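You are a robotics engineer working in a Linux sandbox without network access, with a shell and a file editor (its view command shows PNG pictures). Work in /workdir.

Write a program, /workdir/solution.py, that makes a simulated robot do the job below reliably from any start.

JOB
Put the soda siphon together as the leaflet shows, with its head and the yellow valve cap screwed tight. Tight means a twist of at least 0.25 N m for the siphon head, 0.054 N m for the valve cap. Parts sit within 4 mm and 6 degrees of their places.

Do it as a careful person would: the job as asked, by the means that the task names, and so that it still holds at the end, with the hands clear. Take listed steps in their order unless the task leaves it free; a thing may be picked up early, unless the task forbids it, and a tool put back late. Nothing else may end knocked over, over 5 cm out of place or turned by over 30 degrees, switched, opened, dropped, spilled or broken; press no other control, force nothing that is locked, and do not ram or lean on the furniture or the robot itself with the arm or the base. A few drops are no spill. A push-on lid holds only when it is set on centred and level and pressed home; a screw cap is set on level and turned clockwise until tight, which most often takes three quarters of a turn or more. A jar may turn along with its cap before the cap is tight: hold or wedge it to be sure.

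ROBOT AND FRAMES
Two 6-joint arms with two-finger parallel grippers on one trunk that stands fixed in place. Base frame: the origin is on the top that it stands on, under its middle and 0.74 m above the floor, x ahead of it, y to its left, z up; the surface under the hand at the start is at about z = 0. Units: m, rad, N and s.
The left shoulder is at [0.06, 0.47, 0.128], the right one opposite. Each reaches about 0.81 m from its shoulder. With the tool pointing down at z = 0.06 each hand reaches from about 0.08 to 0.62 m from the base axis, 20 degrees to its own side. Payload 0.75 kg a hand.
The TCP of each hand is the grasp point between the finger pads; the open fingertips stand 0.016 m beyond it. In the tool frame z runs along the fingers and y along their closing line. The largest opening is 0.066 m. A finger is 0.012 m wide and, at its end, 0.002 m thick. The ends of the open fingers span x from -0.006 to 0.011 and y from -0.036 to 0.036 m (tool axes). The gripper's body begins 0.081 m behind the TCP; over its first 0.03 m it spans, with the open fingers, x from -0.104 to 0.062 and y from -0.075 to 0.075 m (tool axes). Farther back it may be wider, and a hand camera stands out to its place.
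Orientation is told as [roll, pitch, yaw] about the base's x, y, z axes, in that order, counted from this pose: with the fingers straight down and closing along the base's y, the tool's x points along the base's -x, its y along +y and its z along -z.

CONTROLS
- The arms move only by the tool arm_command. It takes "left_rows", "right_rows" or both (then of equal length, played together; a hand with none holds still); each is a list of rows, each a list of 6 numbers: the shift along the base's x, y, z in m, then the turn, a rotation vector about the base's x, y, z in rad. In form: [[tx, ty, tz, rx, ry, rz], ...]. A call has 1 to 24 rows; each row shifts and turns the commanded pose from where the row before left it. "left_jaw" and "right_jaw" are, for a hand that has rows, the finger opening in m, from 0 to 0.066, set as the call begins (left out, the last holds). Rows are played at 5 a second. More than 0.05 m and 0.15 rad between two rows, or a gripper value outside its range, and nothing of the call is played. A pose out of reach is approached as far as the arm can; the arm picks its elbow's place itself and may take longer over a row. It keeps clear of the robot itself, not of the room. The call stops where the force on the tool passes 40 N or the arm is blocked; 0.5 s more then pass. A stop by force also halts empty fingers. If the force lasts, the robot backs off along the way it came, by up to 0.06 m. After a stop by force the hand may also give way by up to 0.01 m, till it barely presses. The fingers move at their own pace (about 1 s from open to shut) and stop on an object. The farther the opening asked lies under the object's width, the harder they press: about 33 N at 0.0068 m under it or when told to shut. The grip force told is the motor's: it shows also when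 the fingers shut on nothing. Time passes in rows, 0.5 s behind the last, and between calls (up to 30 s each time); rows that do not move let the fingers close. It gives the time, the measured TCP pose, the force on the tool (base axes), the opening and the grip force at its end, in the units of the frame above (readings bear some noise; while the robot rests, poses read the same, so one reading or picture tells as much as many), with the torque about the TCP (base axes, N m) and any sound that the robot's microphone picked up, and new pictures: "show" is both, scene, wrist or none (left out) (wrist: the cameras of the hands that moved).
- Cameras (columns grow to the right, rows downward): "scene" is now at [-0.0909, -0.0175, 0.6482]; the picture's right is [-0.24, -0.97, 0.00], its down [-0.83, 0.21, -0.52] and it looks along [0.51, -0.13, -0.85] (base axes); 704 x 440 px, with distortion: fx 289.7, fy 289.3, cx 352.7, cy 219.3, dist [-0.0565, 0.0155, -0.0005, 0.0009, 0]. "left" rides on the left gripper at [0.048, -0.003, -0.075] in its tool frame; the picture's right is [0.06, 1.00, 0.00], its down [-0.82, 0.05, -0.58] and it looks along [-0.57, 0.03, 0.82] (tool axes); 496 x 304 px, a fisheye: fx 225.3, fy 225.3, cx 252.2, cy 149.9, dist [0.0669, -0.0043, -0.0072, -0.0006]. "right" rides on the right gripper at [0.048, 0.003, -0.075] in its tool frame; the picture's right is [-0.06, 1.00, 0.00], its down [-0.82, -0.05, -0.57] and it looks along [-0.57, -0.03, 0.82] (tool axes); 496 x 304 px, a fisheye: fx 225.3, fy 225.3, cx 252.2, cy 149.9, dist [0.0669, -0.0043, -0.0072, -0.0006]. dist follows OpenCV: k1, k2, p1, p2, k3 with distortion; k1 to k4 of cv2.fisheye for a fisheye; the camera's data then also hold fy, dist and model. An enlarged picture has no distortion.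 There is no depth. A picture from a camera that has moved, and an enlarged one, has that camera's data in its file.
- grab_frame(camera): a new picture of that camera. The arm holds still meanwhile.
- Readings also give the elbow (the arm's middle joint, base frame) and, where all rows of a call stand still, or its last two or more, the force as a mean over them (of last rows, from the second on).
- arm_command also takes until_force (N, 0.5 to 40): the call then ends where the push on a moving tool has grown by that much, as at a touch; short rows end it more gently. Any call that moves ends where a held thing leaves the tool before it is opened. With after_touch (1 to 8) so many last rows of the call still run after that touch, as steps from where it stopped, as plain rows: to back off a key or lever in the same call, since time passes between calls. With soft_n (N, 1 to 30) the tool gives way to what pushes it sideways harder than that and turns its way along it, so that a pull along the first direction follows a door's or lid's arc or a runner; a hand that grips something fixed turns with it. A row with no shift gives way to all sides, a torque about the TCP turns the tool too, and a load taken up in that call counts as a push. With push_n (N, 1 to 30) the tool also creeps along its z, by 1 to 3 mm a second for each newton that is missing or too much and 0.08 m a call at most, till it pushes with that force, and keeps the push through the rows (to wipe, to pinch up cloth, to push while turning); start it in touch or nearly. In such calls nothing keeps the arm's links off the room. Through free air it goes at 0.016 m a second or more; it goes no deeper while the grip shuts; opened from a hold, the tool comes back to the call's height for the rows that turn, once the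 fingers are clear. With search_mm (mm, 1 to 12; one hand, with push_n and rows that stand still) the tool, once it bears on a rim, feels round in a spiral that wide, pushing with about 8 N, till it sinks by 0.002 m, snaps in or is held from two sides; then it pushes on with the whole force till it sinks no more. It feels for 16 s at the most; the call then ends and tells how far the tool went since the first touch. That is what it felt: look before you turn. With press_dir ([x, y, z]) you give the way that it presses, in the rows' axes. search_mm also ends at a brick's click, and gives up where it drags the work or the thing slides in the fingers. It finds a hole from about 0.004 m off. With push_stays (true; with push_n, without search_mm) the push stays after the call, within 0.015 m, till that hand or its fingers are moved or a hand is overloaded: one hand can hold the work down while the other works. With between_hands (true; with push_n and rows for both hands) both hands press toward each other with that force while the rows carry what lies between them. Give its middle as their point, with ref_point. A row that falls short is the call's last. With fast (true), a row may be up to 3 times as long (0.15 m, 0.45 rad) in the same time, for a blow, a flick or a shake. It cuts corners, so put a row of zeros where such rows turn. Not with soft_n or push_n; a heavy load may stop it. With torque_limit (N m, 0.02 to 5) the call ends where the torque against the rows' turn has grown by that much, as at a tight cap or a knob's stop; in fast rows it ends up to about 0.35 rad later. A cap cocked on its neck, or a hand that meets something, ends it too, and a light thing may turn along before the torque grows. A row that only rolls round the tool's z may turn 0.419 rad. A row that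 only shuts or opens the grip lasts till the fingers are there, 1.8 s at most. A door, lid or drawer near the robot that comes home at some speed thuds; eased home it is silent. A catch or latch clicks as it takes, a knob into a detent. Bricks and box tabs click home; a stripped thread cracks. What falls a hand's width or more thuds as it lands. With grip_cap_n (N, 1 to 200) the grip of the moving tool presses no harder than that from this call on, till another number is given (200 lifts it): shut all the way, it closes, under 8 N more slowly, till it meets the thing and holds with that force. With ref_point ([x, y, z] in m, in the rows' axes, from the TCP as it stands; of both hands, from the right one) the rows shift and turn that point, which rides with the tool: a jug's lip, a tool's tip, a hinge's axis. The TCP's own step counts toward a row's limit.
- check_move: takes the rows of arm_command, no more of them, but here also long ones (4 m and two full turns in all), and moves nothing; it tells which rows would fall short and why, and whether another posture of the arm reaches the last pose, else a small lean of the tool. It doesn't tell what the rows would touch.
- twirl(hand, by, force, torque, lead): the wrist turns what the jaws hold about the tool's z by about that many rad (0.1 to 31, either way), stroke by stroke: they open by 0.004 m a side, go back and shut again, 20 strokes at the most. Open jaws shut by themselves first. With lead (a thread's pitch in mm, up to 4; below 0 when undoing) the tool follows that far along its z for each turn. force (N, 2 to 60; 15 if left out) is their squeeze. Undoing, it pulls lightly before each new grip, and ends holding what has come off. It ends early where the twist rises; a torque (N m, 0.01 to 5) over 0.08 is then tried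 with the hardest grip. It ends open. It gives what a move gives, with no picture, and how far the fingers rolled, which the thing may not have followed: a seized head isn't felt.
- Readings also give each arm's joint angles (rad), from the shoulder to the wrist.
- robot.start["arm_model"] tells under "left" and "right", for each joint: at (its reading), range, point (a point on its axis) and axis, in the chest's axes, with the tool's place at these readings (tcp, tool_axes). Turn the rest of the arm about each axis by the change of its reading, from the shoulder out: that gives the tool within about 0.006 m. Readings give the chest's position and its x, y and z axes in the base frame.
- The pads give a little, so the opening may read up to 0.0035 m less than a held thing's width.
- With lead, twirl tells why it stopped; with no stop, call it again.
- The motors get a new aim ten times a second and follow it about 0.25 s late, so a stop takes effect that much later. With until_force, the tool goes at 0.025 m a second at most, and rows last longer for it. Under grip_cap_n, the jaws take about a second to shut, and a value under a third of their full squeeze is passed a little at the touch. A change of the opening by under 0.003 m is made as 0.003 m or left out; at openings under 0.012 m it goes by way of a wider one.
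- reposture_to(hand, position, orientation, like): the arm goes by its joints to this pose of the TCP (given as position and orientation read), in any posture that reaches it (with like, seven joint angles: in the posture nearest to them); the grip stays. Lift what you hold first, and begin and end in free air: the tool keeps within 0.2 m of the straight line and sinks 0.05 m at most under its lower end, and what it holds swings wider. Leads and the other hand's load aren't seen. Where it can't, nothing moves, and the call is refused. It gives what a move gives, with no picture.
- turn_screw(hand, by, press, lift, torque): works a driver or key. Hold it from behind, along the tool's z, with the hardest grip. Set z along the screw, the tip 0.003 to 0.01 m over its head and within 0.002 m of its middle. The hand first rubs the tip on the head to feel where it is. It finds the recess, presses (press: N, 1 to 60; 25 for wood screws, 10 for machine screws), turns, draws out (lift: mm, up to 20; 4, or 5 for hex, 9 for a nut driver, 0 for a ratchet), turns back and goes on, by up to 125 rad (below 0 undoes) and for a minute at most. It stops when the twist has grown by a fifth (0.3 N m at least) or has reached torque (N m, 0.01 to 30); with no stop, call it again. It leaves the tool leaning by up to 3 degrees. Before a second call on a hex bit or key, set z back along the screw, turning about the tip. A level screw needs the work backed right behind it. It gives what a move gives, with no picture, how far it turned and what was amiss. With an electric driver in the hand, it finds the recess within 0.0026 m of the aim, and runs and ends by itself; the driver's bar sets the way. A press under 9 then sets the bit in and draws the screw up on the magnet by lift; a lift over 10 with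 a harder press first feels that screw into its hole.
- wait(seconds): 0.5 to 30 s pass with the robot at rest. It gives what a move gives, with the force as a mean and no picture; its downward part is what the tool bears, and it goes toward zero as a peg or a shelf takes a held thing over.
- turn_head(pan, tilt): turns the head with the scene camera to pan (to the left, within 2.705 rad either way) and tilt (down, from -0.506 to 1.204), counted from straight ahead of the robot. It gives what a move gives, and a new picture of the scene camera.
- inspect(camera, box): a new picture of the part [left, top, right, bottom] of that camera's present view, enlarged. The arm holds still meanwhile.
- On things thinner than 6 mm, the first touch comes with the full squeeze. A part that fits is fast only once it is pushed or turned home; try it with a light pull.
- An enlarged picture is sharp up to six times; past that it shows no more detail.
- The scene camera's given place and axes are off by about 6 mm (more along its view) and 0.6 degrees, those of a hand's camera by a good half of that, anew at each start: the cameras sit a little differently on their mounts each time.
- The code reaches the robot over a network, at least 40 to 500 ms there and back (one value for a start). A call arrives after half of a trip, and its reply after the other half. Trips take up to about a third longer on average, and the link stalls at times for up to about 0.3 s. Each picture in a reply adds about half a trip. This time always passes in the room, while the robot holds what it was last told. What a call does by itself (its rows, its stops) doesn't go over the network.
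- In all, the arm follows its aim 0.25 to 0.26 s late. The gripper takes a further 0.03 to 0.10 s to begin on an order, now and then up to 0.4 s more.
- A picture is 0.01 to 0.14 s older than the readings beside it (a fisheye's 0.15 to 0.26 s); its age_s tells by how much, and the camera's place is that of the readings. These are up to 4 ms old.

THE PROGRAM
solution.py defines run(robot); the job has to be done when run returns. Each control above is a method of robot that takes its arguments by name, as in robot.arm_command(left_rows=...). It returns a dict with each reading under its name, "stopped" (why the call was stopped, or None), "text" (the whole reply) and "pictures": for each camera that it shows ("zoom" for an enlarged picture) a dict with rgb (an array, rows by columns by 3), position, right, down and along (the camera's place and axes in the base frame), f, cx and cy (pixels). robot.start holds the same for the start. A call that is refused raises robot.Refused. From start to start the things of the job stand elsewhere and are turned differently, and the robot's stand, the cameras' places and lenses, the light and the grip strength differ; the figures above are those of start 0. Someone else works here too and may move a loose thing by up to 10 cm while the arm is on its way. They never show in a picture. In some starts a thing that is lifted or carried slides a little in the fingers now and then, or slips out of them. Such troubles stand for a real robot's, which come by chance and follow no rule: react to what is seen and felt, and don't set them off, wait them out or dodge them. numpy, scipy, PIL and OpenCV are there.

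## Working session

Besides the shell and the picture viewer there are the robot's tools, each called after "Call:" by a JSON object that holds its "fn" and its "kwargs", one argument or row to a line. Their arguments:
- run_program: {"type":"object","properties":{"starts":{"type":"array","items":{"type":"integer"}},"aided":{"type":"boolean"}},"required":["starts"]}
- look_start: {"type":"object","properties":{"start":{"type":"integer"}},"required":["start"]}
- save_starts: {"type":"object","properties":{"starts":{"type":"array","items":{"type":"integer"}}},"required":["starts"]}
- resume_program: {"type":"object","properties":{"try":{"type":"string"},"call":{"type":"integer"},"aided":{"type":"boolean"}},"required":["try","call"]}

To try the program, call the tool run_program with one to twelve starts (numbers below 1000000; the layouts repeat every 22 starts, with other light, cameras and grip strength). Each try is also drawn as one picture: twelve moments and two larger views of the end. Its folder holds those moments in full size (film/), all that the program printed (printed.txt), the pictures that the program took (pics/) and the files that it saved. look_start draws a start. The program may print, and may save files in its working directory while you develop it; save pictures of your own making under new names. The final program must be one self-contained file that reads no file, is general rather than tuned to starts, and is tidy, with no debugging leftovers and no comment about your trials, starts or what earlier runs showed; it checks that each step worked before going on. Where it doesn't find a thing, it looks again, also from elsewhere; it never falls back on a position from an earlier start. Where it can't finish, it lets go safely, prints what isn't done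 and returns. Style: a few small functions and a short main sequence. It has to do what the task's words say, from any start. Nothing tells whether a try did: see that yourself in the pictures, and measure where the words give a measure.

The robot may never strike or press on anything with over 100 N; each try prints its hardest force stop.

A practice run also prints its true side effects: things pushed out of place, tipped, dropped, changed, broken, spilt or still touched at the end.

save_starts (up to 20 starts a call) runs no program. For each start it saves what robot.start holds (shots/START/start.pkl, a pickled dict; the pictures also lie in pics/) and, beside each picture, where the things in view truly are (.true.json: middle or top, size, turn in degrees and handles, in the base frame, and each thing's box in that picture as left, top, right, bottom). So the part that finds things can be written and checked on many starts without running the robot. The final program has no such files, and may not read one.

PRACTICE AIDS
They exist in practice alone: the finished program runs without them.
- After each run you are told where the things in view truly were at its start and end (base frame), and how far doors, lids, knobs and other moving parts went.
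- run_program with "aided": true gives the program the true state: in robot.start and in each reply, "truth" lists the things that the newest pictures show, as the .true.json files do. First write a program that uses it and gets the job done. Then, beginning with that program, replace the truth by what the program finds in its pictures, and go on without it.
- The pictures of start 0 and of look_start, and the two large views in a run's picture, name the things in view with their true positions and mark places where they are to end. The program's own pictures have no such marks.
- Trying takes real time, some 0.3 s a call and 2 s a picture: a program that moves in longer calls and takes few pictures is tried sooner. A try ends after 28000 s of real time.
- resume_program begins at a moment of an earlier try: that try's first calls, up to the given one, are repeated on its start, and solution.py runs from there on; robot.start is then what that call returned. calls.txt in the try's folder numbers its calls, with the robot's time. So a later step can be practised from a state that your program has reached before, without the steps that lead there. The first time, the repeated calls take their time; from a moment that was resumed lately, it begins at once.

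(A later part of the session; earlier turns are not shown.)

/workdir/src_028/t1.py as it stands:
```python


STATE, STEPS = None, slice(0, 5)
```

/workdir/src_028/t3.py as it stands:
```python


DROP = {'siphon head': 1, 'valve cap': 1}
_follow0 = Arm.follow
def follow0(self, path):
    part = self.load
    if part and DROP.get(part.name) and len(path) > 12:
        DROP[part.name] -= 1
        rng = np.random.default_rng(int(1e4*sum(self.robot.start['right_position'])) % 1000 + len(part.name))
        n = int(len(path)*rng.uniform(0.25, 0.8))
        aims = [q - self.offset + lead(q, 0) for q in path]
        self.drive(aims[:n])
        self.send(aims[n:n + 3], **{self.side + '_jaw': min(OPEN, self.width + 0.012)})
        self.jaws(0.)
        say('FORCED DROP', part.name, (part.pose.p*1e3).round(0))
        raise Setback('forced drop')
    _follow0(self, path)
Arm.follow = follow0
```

```bash
cd /workdir && cat src/d_cell.py
```

```text
# ---------------------------------------------------------------- the things of the job

def column(heights, radius):
    return [(0, 0, z, radius) for z in heights]


SPOUT = (-21, 0, 46.8), (-36, 0, 48.8), (-43, 0, 47), (-48.2, 0, 40.3), (-54, 0, 26)

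# What a thing is like. Lengths are in its own frame, whose origin is the middle of the face that it sits on.
#   shape, balls: its outline, and balls (mm) that cover it
#   level, sunk, slot: the height of its origin as it stands ready, the height under which the drying block hides it,
#       and its place along that block
#   falls, rests: how else it may come to lie, as its tilt and its roll about its own axis (degrees),
#       and the tilts in which it may be put down
#   tint, mark: its colour, and the height and radius of the patch that shows it
#   pad, hold, width, force, tilts: the point of the tool that takes it, at what height, how wide it is there,
#       how hard it may be squeezed, and the tilts of the tool that suit
#   flank, holds: the height at which it is taken when it lies, and the heights that serve only to put it down again
#   seat, entry, lifts: the height of its place in the siphon, how far over that it first meets the part below,
#       and the heights over that place by which it is lowered
#   pitch, torque: for a threaded part, its thread's pitch and the twist that it is tightened with
KINDS = {
    'bottle': dict(
        shape=Shape([(0, 0), (46, 0, 'cs'), (46, 15, 'cs'), (46, 134.5, 's'), (42, 146, 's'), (35.3, 154, 's'),
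                     (22, 172, 's'), (18.6, 180, 's'), (18.5, 186, 'cs'), (18.5, 209), (19, 209, 's'), (19, 220),
                     (18, 222, 'c'), (15, 222, 'c'), (13.5, 220.5, 'c'), (13.5, 170), (0, 170)]),
        balls=column((12, 40, 68, 96, 122), 49) + column((160,), 32) + column((190, 210), 20),
        tint=(-1, 0, 1), mark=(0.11, 0.045), pad=(0, 0, 0.006), hold=0.186, width=0.037, tilts=(-1.57, -1.65, -1.5)),
    'neck sleeve': dict(
        shape=Shape([(9.4, -48), (9.4, -50, 'c'), (11.8, -50), (12.8, -49, 'cs'), (12.8, 0), (17.5, 0, 'cs'), (17.5, 5, 'c'),
                     (10.6, 5, 'c'), (9.4, 3.8, 'c'), (9.4, -50)]),
        balls=column((-5,), 18) + column((-35,), 15), level=0.056, sunk=-0.022, slot=0.07,
        falls=[(84.5, 0), (0, 0), (180, 0)], rests=(84.5, 0), tint=(-0.5, 0, 1), mark=(0.005, 0.0175),
        pad=(0.002, 0, 0.009), hold=0.0025, width=0.035, flank=-0.018, holds=(-0.0225, -0.01, -0.04),
        tilts=(0.6, 0.5, 0.7, 0.8, 0.9), seat=0.222, entry=0.05, lifts=(0.038, 0.007)),
    'sealing ring': dict(
        shape=Shape([(4.7, 0), (4.7, -6, 'c'), (8.7, -6, 'c'), (8.7, 0), (17.5, 0, 'cs'), (17.5, 8, 'c'), (6.2, 8, 'c'),
                     (4.7, 6.5, 'c'), (4.7, 0)]),
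        balls=column((4,), 18), level=0.034, sunk=0., slot=0., falls=[(0, 0), (180, 0), (90, 0)], rests=(0, 90),
        tint=(1, -1, 0), mark=(0.008, 0.0175), pad=(0.005, 0, 0.012), hold=0.007, width=0.034, force=8, holds=(0.003,),
        tilts=(0.5, 0.6, 0.7, 0.8), seat=0.227, entry=0.006, lifts=(0.002,)),
    'riser tube': dict(
        shape=Shape([(0, -190.5), (4, -190.5, 'cs'), (4, 0), (9, 0, 'cs'), (8.9, 13.5, 'c'), (2.5, 13.5, 'c'), (0, 13.5)]),
        balls=column(range(5, -190, -21), 10), level=0.1965, sunk=-0.1625, slot=-0.07,
        falls=[(88.5, 0), (80, 0), (101, 0), (113, 0)], rests=(88.5,), tint=(-0.6, 0, 1), mark=(0.011, 0.009),
        pad=(0.002, 0, 0.009), hold=0.007, width=0.018, holds=(-0.07, -0.02, -0.12, -0.17),
        tilts=(0.9, 1.0, 1.1, 1.2, 1.3, 0.8, 0.7), seat=0.235, entry=0.1905, lifts=(0.178, 0.11, 0.04, 0.007)),
    'siphon head': dict(
        shape=Shape([(19.5, 0), (24.8, 0, 'cs'), (24.8, 29.2, 'c'), (21.5, 29.2, 'cs'), (21.5, 45, 'c'), (20.1, 52, 'o'),
                     (10.9, 60, 'c'), (4.9, 60, 's'), (4.9, 69.8), (3.9, 71, 'c'), (0, 71), (0, 42), (19.5, 42)],
                    bars=[*([(start, end, 5.4)] for start, end in zip(SPOUT, SPOUT[1:])),
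                          [((21, y, z), (51, y, z2), 1.2) for y in (-5.7, 5.7) for z, z2 in ((47.5, 38.6), (51.7, 44))]]),
        balls=column((22, 50), 25) + [(42, 0, 46, 16), (-46, 0, 36, 18)],
        falls=[*product([102], (78, 94, 110, -78, -94, -110)), *product([130], (90, 112, -90, -112)), (52, 0), (151, 0), (155, 180)],
        rests=(0, 102), tint=(-1, 0, 0.7), mark=(0.035, 0.025), hold=0.014, width=0.0496, flank=0.021,
        holds=(0.022, 0.01, 0.066), tilts=(0., 0.6, 0.9), seat=0.2055, entry=0.044, lifts=(0.036, 0.02, 0.007), pitch=0.0025, torque=0.47),
    'valve cap': dict(
        shape=Shape([(5, 14), (5, 1.2), (6.2, 0, 'c'), (9.85, 0, 'cs'), (9.9, 16.5, 'o'), (9.72, 17.22, 'o'), (9.21, 17.76, 'o'),
                     (8.4, 18, 'o'), (0, 18), (0, 14), (5, 14)]),
        balls=column((10,), 12), falls=[(90, 0), (180, 0)], rests=(0, 90),
        tint=(0, 0.9, -1), mark=(0.012, 0.009), hold=0.008, width=0.02, force=22, holds=(0.009,),
        tilts=(0., 0.6, 0.9), seat=0.266, entry=0.011, lifts=(0.002,), pitch=0.00125, torque=0.15)}


class Thing(Body):
    """A thing of the job. It rests with its direction `up` on top, or rides on a parent (a hand or the bottle).
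    `held` is the height at which a hand has it or is about to take it."""

    level, up, falls, pad, force, holds, held, pitch = 0., Z, (), (0, 0, 0.012), 200, (), 0., 0.
    pose, parent, local, handled, fitted, tracked, misses, detours = None, None, None, False, False, False, 0, 0

    def __init__(self, name):
        vars(self).update(KINDS[name], name=name)
        self.opening, self.flank = min(OPEN, self.width + 0.031), KINDS[name].get('flank', self.hold)

    def put(self, pose, parent=None):
        """Takes it to be at that pose, or to be lost, and to ride on that parent."""
        self.pose, self.parent, self.local, self.tracked = pose, parent, parent and parent.pose.inv() @ pose, False

    def follow(self):
        if self.parent:
            self.pose = self.parent.pose @ self.local

    def upright(self, position, up=Z):
        return Pose(self.pose.moved(turn=arc(self.pose.R @ up, Z)).R, position)

    def is_loose(self):
        """Whether it is neither in the drying block, nor in a hand, nor on the bottle."""
        return self.sunk == -1 and not self.parent

    def is_built_in(self):
        return self.fitted or self.name == 'bottle'

    def depth(self, up):
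        """How far it reaches under its origin with that direction of its own on top."""
        return np.max(self.shape.corners @ [norm(up[:2]), -up[2]])

    def unrest(self, cosines):
        """How far each of the tilts with these cosines is from the nearest one in which it may be put down."""
        return np.abs(np.subtract.outer(np.arccos(0.999*cosines), np.radians(self.rests))).min(-1)

    def settle(self):
        """Sets it down on what it rests on, unless it may still be on its way."""
        if self.fitted or not self.parent:
            self.put(self.upright([*self.pose.p[:2], self.level], self.up), self.parent)

    def prior(self):
        """The covariance of its pose, in its own axes, before it is looked at."""
        aside = MM if self.fitted else 6*MM
        play = self.play([aside, aside, 0.3*MM], 0.005, 0.3) + spread(0, norm(self.up[:2])*np.r_[.03, .03, .3])
        axes = np.kron(np.eye(2), self.pose.R)
        return axes.T @ (self.play(3*MM, 0.04, 0.12) if self.parent and not self.fitted else play) @ axes

    def twins(self, fallen):
        """Twins that stand as it stood at first, or that have fallen, in every turn, with their marks over the origin."""
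        for tilt, roll in self.falls if fallen else [(0, 0)]:
            for spin in SPINS[:1 if self.shape.round and not tilt % 180 else None]:
                twin, R = copy(self), Rotation.from_euler('ZYZ', [spin, *np.radians([tilt, roll])]).as_matrix()
                twin.up, twin.sunk = R[2], -1. if fallen else KINDS[self.name].get('sunk', -1.)
                twin.level = self.depth(R[2]) if fallen else KINDS[self.name].get('level', 0.)
                yield twin.at(Pose(R, [*-self.mark[0]*R[:2, 2], twin.level]))


# ---------------------------------------------------------------- keeping track

SCENE_DOUBT, JOINT_DOUBT = spread(0.006, 0.01), np.diag(np.array([0.015, 0.03, 0.03, 0.04, 0.05, 0.04])**2)


class Tracker:
    """A Kalman filter over the scene camera's pose, the offsets of the arms' joints and each thing's pose on its parent."""

    def __init__(self, scene, arms, things):
        self.scene, self.arms, self.things = scene, arms, things
        self.slots = {item: slice(6*i, 6*i + 6) for i, item in enumerate([scene, *arms, *things])}
        self.covariance = block_diag(SCENE_DOUBT, JOINT_DOUBT, JOINT_DOUBT, *np.zeros((len(things), 6, 6)))

    def loosen(self, item, covariance):
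        self.covariance[self.slots[item], self.slots[item]] += covariance

    def age(self, cameras, things, afresh):
        """Allows for what may have shifted since the last look; afresh, for much more."""
        self.loosen(self.scene, SCENE_DOUBT*(0.05 if afresh and self.scene in cameras else 1e-4))
        for arm in self.arms:
            self.loosen(arm, JOINT_DOUBT*(0.3 if afresh and arm.camera in cameras else 3e-4 + 0.05*min(arm.travelled, 4)**0.5))
            arm.travelled = 0.
        for thing in (thing for thing in self.things if thing.pose):
            if not thing.tracked or afresh and thing in things:
                thing.follow()
                thing.settle()
                self.covariance[self.slots[thing]] = self.covariance[:, self.slots[thing]] = 0
                self.loosen(thing, thing.prior()*(3 if afresh and not thing.fitted else 1))
            elif thing in things:
                self.loosen(thing, thing.prior()*(0.1 if thing.parent else 0.02))
            thing.tracked = True
        self.shift(np.zeros(len(self.covariance)))

    def shift(self, change):
        steps = {item: Pose(rotation(change[slot][3:]), change[slot][:3]) for item, slot in self.slots.items()}
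        self.scene.pose = self.scene.pose @ steps[self.scene]
        for arm in self.arms:
            arm.offset = arm.offset + change[self.slots[arm]]
            arm.place()
        for thing in (thing for thing in self.things if thing.pose):
            thing.pose, thing.local = thing.pose @ steps[thing], thing.parent and thing.local @ steps[thing]
            thing.follow()

    def sway(self, item, point):
        """How a point that rides on a camera, an arm or a thing shifts and turns as the state changes."""
        rates = self.sway(item.parent, point) if getattr(item, 'parent', None) else np.zeros((6, len(self.covariance)))
        if item in self.arms:
            rates[:, self.slots[item]] = item.jacobian(item.joints, point)
        elif item in self.slots:
            rates[:, self.slots[item]] = np.kron(np.eye(2), item.pose.R)
            rates[:3, self.slots[item]][:, 3:] = np.cross(item.pose.R.T, point - item.pose.p).T
        return rates

    def doubt(self, item, other, point):
        """How far, at worst, two items may be off against each other at a point."""
        rates = (self.sway(item, point) - self.sway(other, point))[:3]
        return 2.5*np.linalg.eigvalsh(rates @ self.covariance @ rates.T)[-1]**0.5

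    def absorb(self, match):
        """Makes all poses agree with a match, unless it is too much at odds with them; gives whether it did."""
        view, thing, change = match.view, match.body, np.zeros(len(self.covariance))
        weights = match.weights/(6 + match.weights.sum()*(0.15*MM/view.scale(thing))**2)
        for _ in range(3):
            rates = view.rates(thing.pose(match.points), match.normals, thing.pose.p)
            rates = rates @ (self.sway(thing, thing.pose.p) - self.sway(view.eye, thing.pose.p))
            news, pull = misfit(match) + rates @ change, self.covariance @ rates.T*weights
            gain = np.linalg.solve(np.eye(len(change)) + pull @ rates, pull)
            self.shift(gain @ news - change)
            change = gain @ news
        if news*weights @ (news - rates @ change) > 25:
            self.shift(-change)
            return False
        self.covariance -= gain @ rates @ self.covariance
        self.covariance = (self.covariance + self.covariance.T)/2
        return True


# ---------------------------------------------------------------- seeing and moving in the cell

SPINS = np.radians(np.arange(0, 360, 10))
MAST = [(0.01, 0, 0, 0.055), *((0.01 - 0.2*z, 0, z, 0.035) for z in np.arange(0.05, 0.6, 0.05))]
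BASE = [(0, 0, 0.09, 0.065), (-0.11, 0, 0, 0.06), *((0.07*np.cos(a), 0.07*np.sin(a), z, 0.045) for a in SPINS[::4] for z in (0, 0.05))]
ROBOT = np.vstack([MAST, *(np.add(BASE, (0.06, y, 0, 0)) for y in (0.47, -0.47))])
LEAFLET = np.array([(0.25 + 0.5*z, y, z, 0.03) for y in np.arange(-0.65, -0.09, 0.05) for z in np.arange(0, 0.26, 0.05)])
TABLE_TOP = (0.2, 0, -1000, 1000)
BLOCK, BLOCK_SIZE = [*product(np.linspace(-92, 92, 9), (-27, 0, 27), [14], [20])], np.array([0.105, 0.04, 0.034])
BENDS = np.sin(np.pi*np.outer(np.linspace(0, 1, 40), range(1, 6)))/np.arange(1, 6)**1.5
ROWS_PER_RAD = np.array([14, 14, 12, 10, 10, 9])


def squeeze(margin, enough, power=4):
    return np.maximum(1 - margin/enough, 0)**power


def gaps(balls, obstacles):
    """How far each of the balls is from the nearest obstacle."""
    lots = np.array_split(balls[..., :3].reshape(-1, 3), 1 + balls.size//2000)
    nearest = np.concatenate([(cdist(lot, obstacles[:, :3]) - obstacles[:, 3]).min(1) for lot in lots])
    return nearest.reshape(balls.shape[:-1]) - balls[..., 3]


class Cell:
    """The robot and what is known of the things before it."""

    def __init__(self, robot):
        self.robot, self.things = robot, [Thing(name) for name in KINDS]
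        self.bottle, self.block, self.dice = self.things[0], Pose(p=-Z), np.random.default_rng(0)
        self.snags, self.dead_ends = [], 0
        self.left, self.right = self.arms = Arm(robot, 'left'), Arm(robot, 'right')
        self.scene = Camera(robot, 'scene', robot.turn_head(pan=0., tilt=1.15)['pictures']['scene'])
        self.cameras = self.left.camera, self.right.camera, self.scene
        self.tracker = Tracker(self.scene, self.arms, self.things)

    def other(self, arm):
        return self.left if arm.side == 'right' else self.right

    def shift_bottle(self, shift):
        self.bottle.put(self.bottle.pose.moved(shift))
        for thing in self.things:
            thing.follow()

    def place_block(self):
        """Lays the drying block under the parts that stand in it."""
        racked = [thing for thing in self.things if thing.pose and thing.sunk > -1]
        if racked:
            x, y, _ = racked[0].pose.p - racked[-1].pose.p if len(racked) > 1 else self.block.R[:, 0]
            self.block = Pose(rotation(np.arctan2(y, x)*Z), racked[-1].pose.p*[1, 1, 0]) @ Pose(p=-racked[-1].slot*X)

    def subject(self, camera, thing):
        """The thing amid all that may hide it from the camera."""
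        others = [(other.parent or other, other) for other in self.things if other is not thing and other.pose]
        others += [(arm, body) for arm in self.arms for body in arm.blockers()[:2 if arm.camera is camera else None]]
        group = None if thing.parent in self.arms and thing.parent.camera is camera else thing.parent or thing
        return thing.amid(*([body for owner, body in others if (owner is group) == mate] for mate in (False, True)))

    def observe(self, cameras, things, points, radius, afresh=False):
        """Looks at the points with each camera, for the things and for what is on the bottle along with that.

        The things that are hardest to mistake come first, and narrow the search for the rest. Gives those seen."""
        reply, middle, seen = self.robot.wait(seconds=0.5), np.mean(points, 0), []
        for arm in self.arms:
            arm.read(reply)
        bottle, sleeve, ring, tube, head, cap = self.things
        order = head, ring, *[sleeve][ring.parent is bottle:], bottle, tube, cap
        things = [thing for thing in order if thing in things or thing.parent in things]
        self.tracker.age(cameras, things, afresh)
        views = [camera.zoom(np.array(points), radius + max(self.reach(camera, thing, middle) for thing in things)) for camera in cameras]
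        for thing in things*2:
            matches = [self.sight(view, thing, middle) for view in views if view and (thing, view) not in seen]
            for match in sorted(matches, key=lambda match: -match.score):
                if match.score > LIKELY and self.tracker.absorb(match):
                    seen.append((thing, match.view))
        return {thing for thing, _ in seen}

    def reach(self, camera, thing, point):
        return np.clip(self.tracker.doubt(thing, camera, point), 3*MM, 0.028)

    def sight(self, view, thing, point):
        """The best match for a thing that is expected; it counts the less the wider the search had to be."""
        reach = self.reach(view.eye, thing, point)
        match = search(view, self.subject(view.eye, thing), reach, (0.03 + 2.4*reach)*(2 if thing.parent else 1))
        return match._replace(body=thing, score=match.score - 4*reach)

    def grounded(self, twin, ray):
        """Slides a twin along a line of sight till it rests on the drying block or else on the table."""
        for twin.level in (twin.level + BLOCK_SIZE[2]*twin.is_loose(), twin.level):
            twin.pose = twin.pose.moved(ray*(twin.level - twin.pose.p[2])/ray[2])
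            if np.all(np.abs(self.block.inv()(twin.pose(np.mean(twin.balls, 0)[2]*MM*Z))[:2]) < BLOCK_SIZE[:2]):
                break
        return twin

    def guesses(self, view, twins, spot):
        """The likeliest ways for any of the twins of a thing to rest around a spot, no two of them much alike."""
        trials = [(score, twin.at(pose)) for twin in twins
                  for score, pose in scatter(view, twin.at(twin.pose.moved(spot*[1, 1, 0])), 0.035, 0, 2, 4)]
        leaders = []
        for _, twin in sorted(trials, key=lambda trial: -trial[0]):
            if len(leaders) < 7 and all(norm(twin.up - other.up) > 0.05 or norm((twin.pose - other.pose)[3:]) > 2 for other in leaders):
                leaders.append(twin)
        return [self.grounded(twin, twin.pose(twin.mark[0]*Z) - view.eye.pose.p) for twin in leaders]

    def spot(self, camera, twins, screens):
        """The best match for any of the twins of a thing on the patches of its colour."""
        best, thing, (height, radius) = NO_MATCH, twins[0], twins[0].mark
        spots = camera.patches(thing.tint, thing.pose(height*Z)[2], radius)
        for spot in [spot for spot in spots if not camera.screened(spot, screens)][:10]:
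            if best.score < 0.6 and (view := camera.zoom(spot - np.outer([-1, 0, 1], max(height - 0.04, 0)*Z), radius + 0.045)):
                for twin in self.guesses(view, twins, spot):
                    if not camera.screened(twin.pose(height*Z), screens):
                        best = richer(best, marked(search(view, twin, 0.015, 0.08), height, radius))
        return best

    def locate(self, camera, thing):
        """Looks for a thing as it stood at first and, where it may have fallen, lying; gives whether it was found."""
        screens = np.vstack([ROBOT[ROBOT[:, 2] < 0.38], *self.balls_of_things([thing])])*[1, 1, 1, 0.6]
        screens = np.vstack([screens, LEAFLET[LEAFLET[:, 1] < -0.22] + [0.1, 0, 0, 0.006]])
        subject = self.subject(camera, thing)
        best = self.spot(camera, [*subject.twins(False)], screens)
        if thing.falls and (thing.handled or best.score < SURE):
            best = richer(best, self.spot(camera, [*subject.twins(True)], screens))
        if best.score > SURE:
            thing.up, thing.level, thing.sunk = best.body.up, best.body.level, best.body.sunk
            thing.put(best.body.pose)
            self.tracker.age([], [thing], True)
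            self.tracker.absorb(best._replace(body=thing))
        return best.score > SURE

    def balls_of_things(self, ignore):
        return [placed(thing.pose, thing.balls) for thing in self.things if thing.pose and thing not in ignore]

    def clutter(self, ignore):
        """Balls that cover what stands on the table."""
        return np.vstack([ROBOT, LEAFLET, placed(self.block, BLOCK), *self.balls_of_things(ignore)])

    def obstacles(self, arm, ignore=(), with_other=True):
        other = self.other(arm)
        clutter = self.clutter([self.left.load, self.right.load, *ignore])
        return np.vstack([TABLE_TOP, clutter, *other.balls(other.joints[None])[:with_other]])

    def strain(self, arm, postures, obstacles):
        """How near each posture comes to obstacles, to the joints' limits, to a straight elbow or wrist and to
        a wrist over the waist, and how high it holds a load."""
        upper, fore = postures[:, 1], postures[:, 1] + postures[:, 2]
        out = LINKS[1, 0]*np.cos(upper) + LINKS[1, 2]*np.sin(upper) + LINKS[2, 2]*np.sin(fore)
        room = np.c_[postures - arm.offset - LIMITS[0], LIMITS[1] - postures + arm.offset, postures[:, [2, 4]] - 0.2, 3*(out - 0.06)]
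        balls = arm.balls(postures)
        gap, height = gaps(balls, obstacles), balls[:, -1, 2]*bool(arm.load)
        return (3*squeeze(gap, 0.04) + 1000*np.maximum(-gap, 0)).sum(1) + 3*squeeze(room, 0.2).sum(1) + 2*height**2

    def awkward(self, arm, poses, obstacles):
        """How ill each of the tool poses is suited for fine work."""
        q = np.array([arm.solve(pose) for pose in poses])
        wrists, fingers = (np.array([pose.p - back*pose.z for pose in poses]) - arm.shoulder for back in (0.2, 0.02))
        beyond = np.maximum(norm(wrists) - 0.6, 0) + np.maximum(0.147 - norm(fingers[:, :2]), 0)
        bends = 12*squeeze(q[:, 2], 1.2, 2) + 3*squeeze(q[:, 4], 0.6, 2) + 0.02*q[:, 3]**2 + 0.05*(q[:, 3] - arm.q[3])**2
        return self.strain(arm, q, obstacles) + bends + 2000*beyond

    def route(self, arm, end, obstacles):
        """Joint angles on a way to these: the straight one, bent by ever finer trials till it keeps clear."""
        straight, mean, size = np.linspace(arm.joints, end, len(BENDS)), np.zeros((5, 6)), np.full((5, 6), 0.6)
        for count in [400] + [100]*24:
            bends = self.dice.normal(mean, size, (count, 5, 6))
            bends[0] = mean
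            routes = straight + BENDS @ bends
            strains = self.strain(arm, routes.reshape(-1, 6), obstacles).reshape(count, -1)
            costs = ((strains + 0.03)*norm(np.gradient(routes, axis=1)*ROWS_PER_RAD)).sum(1)
            best = bends[np.argsort(costs)[:10]]
            mean, size = best.mean(0), 0.6*size + 0.4*best.std(0)
        return routes[costs.argmin()]

    def travel(self, arm, goal):
        obstacles = self.obstacles(arm)
        route = self.route(arm, arm.solve(goal), obstacles + [0, 0, 0, 0.008])
        room = gaps(arm.balls(route), obstacles).min(1)
        if room.min() < min(room[0], room[-1], 0.012) - 0.004:
            raise Setback(f'the {arm.side} arm finds no clear way')
        way = np.cumsum(norm(np.diff(route, axis=0, prepend=route[:1])*ROWS_PER_RAD))
        arm.follow(np.transpose([np.interp(eased(way[-1])*way[-1], way, angles) for angles in route.T]))
        if norm(arm.pose.p - goal.p) > 0.02:
            raise Setback(f'the {arm.side} arm does not reach its place')

    def park(self, arm):
        goal = Pose(tool_axes(0, -0.1), [0.27, 0.45, 0.27] if arm is self.left else [0.22, -0.45, 0.33])
        if norm(arm.pose.p - goal.p) > 0.03:
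            self.travel(arm, goal)
```

```bash
cd /workdir && cat dev/lg.sh; cat dev/ed.py; cat src/debug.py | head -170; cat src/t1.py src/t3.py
```

```text
#!/bin/bash
# lg.sh run from to [width]
awk -v a=$2 -v b=$3 '{n=$0; sub(/^\[ */,"",n); n=n+0; if (n>=a && n<=b) print}' /workdir/runs/$1/log.txt | sed -E 's/^\[ *([0-9]+)[^]]*\]/\1/; s/ left ([-0-9]+ )*side [0-9. ]*/ /; s/ q \[[^]]*\]//; s/  +/ /g' | cut -c1-${4:-300}
def sub(f,a,b,c=1):
    s=open(f).read(); assert a in s,(f,a); open(f,'w').write(s.replace(a,b) if c==0 else s.replace(a,b,c))
def between(f,a,b,new):
    s=open(f).read(); i=s.index(a); j=s.index(b,i) if b else len(s); open(f,'w').write(s[:i]+new+s[j:])
A,B,C,D,J,G='src/a_geom.py','src/b_vision.py','src/c_arm.py','src/d_cell.py','src/e_job.py','src/debug.py'


# ================================================================ DEBUG
import pickle, time, os, traceback
np.set_printoptions(precision=2, suppress=True, linewidth=200)
CASES = []
LOG, DBG = [], dict(n=0, truth={}, t=0, f=open('log.txt', 'w', buffering=1))
NAMES = {'bottle': 'siphon bottle'}
T0 = time.time()
def say(*a): print(f"[{DBG['n']:3d} {DBG['t']:4.0f}s {time.time()-T0:4.0f}w {time.process_time():3.0f}c]", *a, file=DBG['f'])
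class Rec:
    def __init__(s, robot):
        s.robot, s.start, s.Refused = robot, robot.start, robot.Refused; s.note(robot.start)
    def note(s, r):
        for t in r.get('truth') or []: DBG['truth'][t['name']] = dict(t, n=DBG['n'])
        DBG['t'] = r.get('time', DBG['t'])
    def __getattr__(s, name):
        if name.startswith('__'): raise AttributeError(name)
        def f(**k):
            DBG['n'] += 1
            r = getattr(s.robot, name)(**k); s.note(r)
            LOG.append((name, k, {a: b for a, b in r.items() if a != 'pictures'}))
            extra = [l[:230] for l in r['text'].split('\n') if l and not l.startswith(('left_', 'right_', 'chest', 'head pan', 'time', 'truth')) and 'joints allow' not in l and 'stops so far' not in l]
            if name not in ('inspect', 'turn_head', 'grab_frame') and (extra or r['stopped']): say('   !!', name, r['stopped'], extra)
            return r
        return f
    def __reduce__(s): return (str, ('robot',))
def tru(thing):
    t = DBG['truth'].get(NAMES.get(thing.name, thing.name))
    return t and f"true {np.array(t['centre'])*1e3} z{t['foot_top_z']} tilt {t['tilt']} yaw {t['yaw']} @{t['n']}"
def est(thing):
    z = thing.shape.corners[:, 1]
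    return f"{thing.name} est {np.round(thing.pose([0, 0, (z.min()+z.max())/2])*1e3, 1)} tilt {np.degrees(arc(Z, thing.pose.z))[:2]}"
def draw(view, body, name, text):
    im = (255*(view.rgb/255.)**0.7).astype(np.uint8)[..., ::-1].copy()
    m = view.match(body, 2)
    for p, e, c in zip(view.project(body.pose(m.points)), misfit(m), m.weights) if m.body else ():
        cv2.circle(im, tuple(int(v) for v in np.round(p*16)), 16, (0, 255, 0) if abs(e) < 1.2 and c > .2 else (255, 0, 255), -1, cv2.LINE_AA, 4)
    cv2.putText(im, text, (3, 16), 0, 0.55, (0, 255, 255), 2)
    cv2.imwrite(name, im, [cv2.IMWRITE_JPEG_QUALITY, 85])
_search = search
def search(view, body, doubt, lean):
    DBG['deep'] = DBG.get('deep', 0) + 1
    try: M = _search(view, body, doubt, lean)
    finally: DBG['deep'] -= 1
    hits, m = M.score, M if M.body else None
    name = getattr(body, 'name', 'fingers').split()[-1]
    d = norm(m.body.pose(m.points.mean(0)) - body.pose(m.points.mean(0)))*1e3 if m and len(m.points) else -1
    if m: DBG.setdefault('seen', []).append(f"{view.eye.name[0]}.{name[:3]} {hits*100:.0f}/{m and len(m.points) or 0} d{d:.1f}/{doubt*1e3:.0f}")
    if m: draw(view, m.body, f"o{DBG['n']:03d}_{view.eye.name}_{name}.jpg", f"{DBG['n']} {view.eye.name} {name} {hits:.2f}")
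    return M
_absorb = Tracker.absorb
def absorb(self, match):
    r = _absorb(self, match)
    if not r: DBG.setdefault('seen', []).append(f'ODDS {match.view.eye.name[0]}.{match.body.name.split()[-1][:3]}')
    return r
Tracker.absorb = absorb
def mid(thing):
    if thing.name == 'bottle': return thing.pose([0, 0, .111])*1e3
    z = thing.shape.corners[:, 1]; return thing.pose([0, 0, (z.min()+z.max())/2])*1e3
_observe = Cell.observe
def observe(self, cameras, things, *a, **k):
    DBG['seen'] = ['AFRESH']*(a[2:] == (True,)); r = _observe(self, cameras, things, *a, **k); s = ''
    for t in [t for t in self.things if t.parent is self.bottle and things == [self.bottle]][-1:] or things[-1:]:
        T = DBG['truth'].get(NAMES.get(t.name, t.name)); B = DBG['truth'].get('siphon bottle')
        if t is self.bottle and len(things) > 1: continue
        s += f" | {np.round(mid(t) - (self.bottle.pose.p*1e3 if self.bottle.pose else 0), 1)} tilt {np.degrees(arc(Z, t.pose.z))[:2].round(1)}"
        if T and B: s += f" true {np.array(T['centre'])*1e3 - np.array(B['centre'])*[1e3, 1e3, 0]} {T['tilt']} y{T['yaw']}"
    say('  see', ', '.join(DBG['seen']), s, *[f'off{np.degrees(a.offset).round(1)}' for a in self.arms if a.camera is cameras[0]])
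    return r
Cell.observe = observe
_locate = Cell.locate
def locate(self, camera, thing):
    DBG['seen'] = []; r = _locate(self, camera, thing); T = DBG['truth'].get(NAMES.get(thing.name, thing.name))
    say('  locate', ', '.join(DBG['seen']), r and (mid(thing).round(0), round(np.degrees(np.arctan2(thing.pose.R[1, 0], thing.pose.R[0, 0])) - 90)), T and (np.array(T['centre'])*1e3, T['yaw']))
    return r
Cell.locate = locate
_follow, _glide = Arm.follow, Arm.glide
def follow(self, path):
    start = self.pose
    try: _follow(self, path)
    finally:
        goal = self.frames(path[-1])[-1]; e = self.pose - goal
        say(f"{self.side} move by {((goal.p-start.p)*1e3).round(0)} to {(goal.p*1e3).round(0)} err {(e[:3]*1e3).round(1)} {np.degrees(e[3:]).round(1)} q {self.q} w {self.width}")
_drive = Arm.drive
def drive(self, aims):
    _drive(self, aims); DBG.setdefault('trace', []).append((self.pose, 0))
Arm.drive = drive
def glide(self, goal, point=np.zeros(3), *a, **k):
    DBG['trace'] = []; start = self.pose(point); ok = _glide(self, goal, point, *a, **k)
    e = np.array([p(point) - goal(point) for p, _ in DBG['trace']]).reshape(-1, 3)*1e3; al = unit(goal(point) - start)
    side = norm(e - np.outer(e @ al, al))
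    say(f"{self.side} glide by {((goal(point)-start)*1e3).round(1)} err {((self.pose(point)-goal(point))*1e3).round(1)} {np.degrees((self.pose-goal)[3:]).round(1)} left {' '.join(f'{v:.0f}' for v in -e @ al)} side {' '.join(f'{v:.1f}' for v in side)} F {self.reply[self.side+'_force']} w {self.width}")
    return ok
Arm.follow, Arm.glide = follow, glide
_jaws = Arm.jaws
def jaws(self, opening, **k):
    _jaws(self, opening, **k); say(self.side, 'jaws', opening, k, '->', self.width, self.reply[self.side + '_gripper_force'])
Arm.jaws = jaws
def checkpoint(cell, name):
    say('==== checkpoint', name, 'call', DBG['n'])
    P = lambda p: p and (p.R.tolist(), p.p.tolist()); N = lambda o: o and getattr(o, 'name', None) or o and o.side
    S = dict(n=DBG['n'], scene=P(cell.scene.pose), arms=[dict(offset=a.offset.tolist(), aim=a.aim.tolist(), mount=P(a.mount), load=N(a.load)) for a in cell.arms],
             things=[dict(pose=P(t.pose), local=P(t.local), parent=N(t.parent), sunk=t.sunk, squash=t.squash.tolist(), level=t.level, fitted=t.fitted, up=t.up.tolist(), handled=t.handled) for t in cell.things], block=P(cell.block), cov=cell.tracker.covariance.tolist())
    open(f'cp_{DBG["n"]}_{name.split()[-1]}.txt', 'w').write(repr(S))
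def restore(robot, S):
    robot.start = dict(robot.wait(seconds=.5), pictures={c: robot.grab_frame(camera=c)['pictures'][c] for c in ('left', 'right')})
    cell = _Cell(robot); P = lambda p: p and Pose(*p); cell.scene.pose = P(S['scene'])
    N = {None: None, 'left': cell.left, 'right': cell.right, **{t.name: t for t in cell.things}}
    for t, s in zip(cell.things, S['things']): t.pose, t.local, t.parent, t.sunk, t.squash = P(s['pose']), P(s['local']), N[s['parent']], s['sunk'], np.array(s['squash']); t.level, t.fitted, t.up, t.handled = s['level'], s['fitted'], np.array(s.get('up', Z)), s.get('handled', s['fitted']); t.held = t.hold
    cell.block = P(S.get('block')) or cell.block
    if 'cov' in S: cell.tracker.covariance = np.array(S['cov'])
    for a, s in zip(cell.arms, S['arms']):
        a.offset, a.aim, a.mount, a.load = np.array(s['offset']), np.array(s['aim']), P(s['mount']), N[s['load']]; a.read(robot.start)
    DBG['n'] += S['n']
    return cell
def gripword(g): return f"{g.arm.side[0]}{g.cost:.0f}" + (f"@{np.arccos(-0.999*g.pose.z[2])*np.sign(-g.pose.R[2, 0]):.1f}" if g.proper else f"M{g.hold*1e3:.0f}")
_choose = choose_grip
def choose_grip(cell, arms, part, below=None):
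    g = _choose(cell, arms, part, below); say('grip', part.name, gripword(g), 'up', part.up); return g
_seated = is_seated
def is_seated(cell, part):
    e = part.pose - part.upright(seat_of(part, cell.bottle)); say('seated', e[:3]*1e3, e[3:]); return _seated(cell, part)
_roll = Arm.roll
def roll(self, angle, pace, *a, **k):
    r = _roll(self, angle, pace, *a, **k); say(f'roll {angle:.2f} q6 {self.q[5]:.3f} lag {self.aim[5]-self.q[5]:.3f} T {twist(self)}', r); return r
Arm.roll = roll
_pull = pull_tight
def pull_tight(arm, part):
    n = len(LOG); r = _pull(arm, part); say(f'pull q6 {arm.q[5]:.3f}', [l[2]['right_wrist_torque'][2] for l in LOG[n:]], r); return r
_wind = wind_back
def tell(part):
    R = DBG['cell'].right; T = DBG['truth'].get(part.name); b = DBG['truth'].get('siphon bottle')
    say(f"q6 {R.q[5]:.3f} T {R.reply['right_wrist_torque'][2]} LT {R.reply['left_wrist_torque'][2]} Fz {R.reply['right_force'][2]} z {part.pose.p[2]*1e3:.1f} w {R.width}", T and (T['foot_top_z'], T['yaw'], T['tilt']) or '', b and b['yaw'])
def wind_back(arm, part): tell(part); _wind(arm, part)
_tighten = tighten
def tighten(cell, arm, part, below): checkpoint(cell, 'held'); _tighten(cell, arm, part, below); tell(part)
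_attempt = attempt
def attempt(action, *arguments):
    def loud(*a):
        try: action(*a)
        except Setback as s: say('SETBACK', s); raise
    return _attempt(loud, *arguments)
_fit = fit_part
def fit_part(cell, part, below, afresh):
    if part.name in list(KINDS)[1:][STEPS]:
        if not afresh: checkpoint(cell, part.name)
        _fit(cell, part, below, afresh)
_ready, _Cell = get_ready, Cell
def get_ready(cell): STATE or _ready(cell)
def Cell(robot):
    DBG['cell'] = restore(robot, STATE) if STATE else _Cell(robot); return DBG['cell']
_run = run
def run(robot):
    pickle.dump(dict(robot.start), open('start.pkl', 'wb'))
    try: _run(Rec(robot))
    except Exception: say(traceback.format_exc()); print(traceback.format_exc()[-600:])
    finally:
        pickle.dump(LOG, open('log.pkl', 'wb'))


STATE, STEPS = None, slice(3, 5)


DROP = {'siphon head': 2, 'valve cap': 2}
_follow0 = Arm.follow
def follow0(self, path):
    part = self.load
    if part and DROP.get(part.name) and len(path) > 12:
        DROP[part.name] -= 1
        rng = np.random.default_rng(int(1e4*sum(self.robot.start['right_position'])) % 1000 + len(part.name) + 1000*DROP[part.name])
        n = int(min(len(path)*0.7, rng.uniform(5, 21)))
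        aims = [q - self.offset + lead(q, 0) for q in path]
        self.drive(aims[:n])
        self.send(aims[n:n + 2], **{self.side + '_jaw': min(OPEN, self.width + 0.012)})
        self.jaws(0.)
        say('FORCED DROP', part.name, (part.pose.p*1e3).round(0))
        raise Setback('forced drop')
    _follow0(self, path)
Arm.follow = follow0
```

```bash
cd /workdir && ls runs | tail -30; dev/lg.sh 029_start407 405 470 200
```

```text
021_start30
021_start43
022_start24
022_start26
022_start30
022_start35
023_start26
024_start26
025_start45
025_start47
026_start221
026_start224
026_start227
026_start233
026_start234
026_start241
027_start300
027_start308
027_start309
027_start313
027_start317
027_start328
028_start400
028_start401
028_start402
028_start403
029_start404
029_start405
029_start406
029_start407
405 right jaws 0.066 {} -> 0.066 0.1
406 right move by [-1. -0. 51.] to [193. -67. 286.] err [-0.9 -0.9 2.8] [-0. 0.1 0.1] w 0.066
408 roll -3.87 q6 -1.080 lag -0.001 T -0.01 True
409 right move by [ 1. 1. -49.] to [193. -67. 242.] err [ 0.9 0.9 -1.2] [-0.3 -0.2 0.1] w 0.066
413 right glide by [-0.9 -0.9 -6.8] err [ 0.1 -0.6 -0.4] [-0.8 0.4 -0. ] F [-0.9, -1.2, -1.5] w 0.066
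414 right jaws 0.0 {'grip_cap_n': 200} -> 0.0488 29.1
415 !! arm_command stopped in row 14 (right hand): the torque grew by the amount asked; the commanded pose is now the measured one ['stopped in row 14 (right hand): the torque grew by the amount asked
415 roll 1.90 q6 -0.058 lag 0.000 T -0.21 False
439 pull q6 0.516 [-0.02, 0.25, 0.26, 0.27, 0.3, 0.31, 0.33, 0.36, 0.38, 0.38, 0.36, 0.38, 0.35, 0.42, 0.37, 0.08, 0.09, 0.16, 0.17, 0.25, 0.31, 0.31, 0.35, 0.37] False
440 !! arm_command stopped in row 3 (right hand): the torque grew by the amount asked; the commanded pose is now the measured one ['stopped in row 3 (right hand): the torque grew by the amount asked; 
440 roll 1.90 q6 0.671 lag 0.000 T -0.17 False
461 pull q6 1.136 [0.1, 0.37, 0.49, 0.5, 0.08, 0.23, 0.1, 0.15, 0.18, 0.26, 0.27, 0.34, 0.42, 0.49, 0.35, 0.36, 0.41, 0.1, 0.4, 0.55, 0.7] True
461 q6 1.136 T 0.7 LT -0.43 Fz 7.5 z 205.5 w 0.0321 None
462 right jaws 0.05109999999999999 {} -> 0.0513 0.3
463 right move by [ 1. 0. 66.] to [187. -66. 302.] err [-0.1 0.5 -1.8] [-0.2 0.1 1.5] w 0.0511
464 left jaws 0.0561 {} -> 0.0563 0.1
465 left move by [46. 53. 14.] to [240. -10. 201.] err [-4.1 -0.9 -2.9] [ 0.1 -0.1 -0.9] w 0.0563
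469 see l.hea 32/322 d12.5/22, r.hea 28/385 d12.2/23, s.hea 36/358 d12.8/18, l.bot 68/111 d11.0/21, s.bot 81/81 d15.6/16, l.hea 33/334 d3.3/9, r.hea 31/383 d2.9/16, s.hea 41/358 d1.6/8, r.bot 46/24 d3
```

```bash
cd /workdir && for r in runs/02[5-9]_*; do echo "== $r"; grep -E "pull q6" $r/log.txt | sed -E 's/^\[ *([0-9]+)[^]]*\]/\1/; s/0\./\./g; s/,//g' | cut -c1-170; grep -E "right jaws 0.0 " $r/log.txt | sed -E 's/.*-> //' | awk '$1>0.04{printf "%s/%s ", $1,$2}' | cut -c1-60; echo; done
```

```text
== runs/025_start45

== runs/025_start47
0.0494/32.8 

== runs/026_start221
807 pull q6 1.107 [-.05 .03 .12 .17 .23 .35 .42 .47 .41 .51 .52] True
1036 pull q6 1.840 [.05 .03 .05 .03 .03 .01 .02 .05 .03 .04 .01 .03 .02 .08 .05 .0 .08 -.02 .05 .05 .0 .03 .03 .06] False
1070 pull q6 -1.894 [.03 .02 .07 -.01 .02 .04 -.01 .02 .03 .01 .01 -.04 .06 .05 .04 .08 .03 .03 .03 -.01 .01 .04 .0 .08] False
1209 pull q6 -.630 [.04 .09 .13 .16 .11 .07 .09 .15 .11 .09 .08 .08 .13 .08 .08 .14 .07 .13 .11 .06 .15 .07 .09 .07] False
1216 pull q6 .715 [.03 .1 .15 .13 .14 .19] True
0.0483/32.8 0.0493/33.1 0.0493/32.7 0.0479/33.3 

== runs/026_start224
849 pull q6 1.166 [.05 .36 .65 .64] True
1015 pull q6 -.590 [.04 .05 .09 .11 .2 .27] True
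0.0493/32.9 0.0496/32.8 0.0491/32.1 0.0479/33.1 0.0493/33.1 

== runs/026_start227
636 pull q6 2.302 [.1 .42 .44 .51 .07 .11 .16 .15 .28 .28 .32 .41 .48 .67] True
794 pull q6 -.601 [.02 .09 .07 .2 .12 .16] True
0.0482/32.6 0.0493/32.6 0.0493/32.7 0.0482/32.3 0.0493/32.9 

== runs/026_start233
724 pull q6 .492 [-.01 .34 .46 .5 .56] True
893 pull q6 -.545 [.0 .05 .12 .09 .16 .15 .16] True
0.0493/32.5 0.0493/32.9 0.049/32.5 0.0479/33.0 0.0493/32.7 0

== runs/026_start234

== runs/026_start241
665 pull q6 -.870 [.06 .38 .47 .52 .43] True
840 pull q6 .725 [.0 .06 .14 .14 .2] True
0.0495/30.1 0.0495/30.2 0.0495/30.1 0.0479/29.3 0.0495/29.4 

== runs/027_start300
602 pull q6 -2.331 [.22 .25 .28 .31 .35 .39 .38 .45 .47 .52] True
897 pull q6 -.256 [.05 .17 .14 .16] True
0.0483/32.5 0.0478/33.2 0.0491/32.6 0.0478/32.2 0.0491/32.6 

== runs/027_start308
558 pull q6 -2.381 [.22 .45 .58 .61] True
727 pull q6 .221 [-.01 .16 .08 .12 .14 .14 .1 .15 .13 .1 .1 .11 .09 .06 .07 .1 .1 .11 .1 .06 .05 .09 .11 .11] False
731 pull q6 .569 [.15 .16 .19] True
0.0493/32.9 0.0493/32.6 0.048/32.5 0.0486/32.5 0.0486/31.9 

== runs/027_start309
545 pull q6 1.157 [.09 .46 .47 .27 .21 .29 .34 .35 .41 .49 .54] True
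716 pull q6 -.193 [.07 .09 .16 .14 .08 .12 .17 .17] True
0.0482/27.7 0.0493/28.0 0.049/27.4 0.0479/28.0 

== runs/027_start313
546 pull q6 -2.286 [.19 .42 .51 .48] True
737 pull q6 .581 [.07 .12 .12 .13 .13 .1 .13 .11 .1 .12 .16 .2] True
0.0494/32.4 0.0481/32.5 0.0486/32.7 0.0479/33.3 0.0492/32.6 

== runs/027_start317
534 pull q6 1.443 [.24 .49 .63 .64] True
692 pull q6 .570 [.0 .16 .19 .18] True
0.0485/25.8 0.0495/25.9 0.049/25.3 0.0495/26.5 

== runs/027_start328
774 pull q6 1.220 [.13 .41 .45 .19 .18 .19 .28 .18 .21 .4 .32 .46 .47 .45 .45 .52] True
949 pull q6 -.294 [.04 .17 .17 .12] True
0.0482/32.9 0.0492/32.6 0.0494/32.8 0.0478/32.7 

== runs/028_start400
746 pull q6 1.062 [.21 .37 .44 .49 .56] True
1014 pull q6 -.647 [-.02 .06 .09 .07 .08 .07 .07 .11 .08 .07 .12 .07 .14 .08 .1 .01 .08 .06 .07 .09 .08 .07 .09 .13] False
1020 pull q6 1.314 [.14 .08 .16 .18 .12] True
0.0494/33.0 0.0494/32.8 0.0494/33.0 0.0492/32.8 0.0478/32.5 

== runs/028_start401
0.0493/33.3 

== runs/028_start402
701 pull q6 .343 [.12 .39 .44 .45 .5 .4 .49 .43 .43 .08 .07 .13 .26 .26 .41 .5 .41 .44 .42 .54 .55] True
0.0495/29.7 0.0501/29.8 0.0495/29.6 0.0492/29.4 0.0483/30.2 

== runs/028_start403
0.0483/32.6 

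== runs/029_start404
0.0494/33.1 

== runs/029_start405
540 pull q6 2.553 [-.08 .26 .36 .37 .4 .39 .35 .39 .43 .49 .52] True
857 pull q6 2.434 [.07 .21 .2] True
0.0482/28.0 0.048/27.7 0.0478/28.0 0.0496/27.8 0.0494/28.3 0

== runs/029_start406
0.0493/28.9 

== runs/029_start407
439 pull q6 .516 [-.02 .25 .26 .27 .3 .31 .33 .36 .38 .38 .36 .38 .35 .42 .37 .08 .09 .16 .17 .25 .31 .31 .35 .37] False
461 pull q6 1.136 [.1 .37 .49 .5 .08 .23 .1 .15 .18 .26 .27 .34 .42 .49 .35 .36 .41 .1 .4 .55 .7] True
583 pull q6 -2.017 [.05 .29 .05 .18 .12 .14 .13 .24 .34 .47 .46 .49] True
1151 pull q6 -.447 [.11 .16 .18] True
0.0494/28.9 0.048/29.2 0.048/29.1 0.0494/28.4 0.0493/28.7 0.
```

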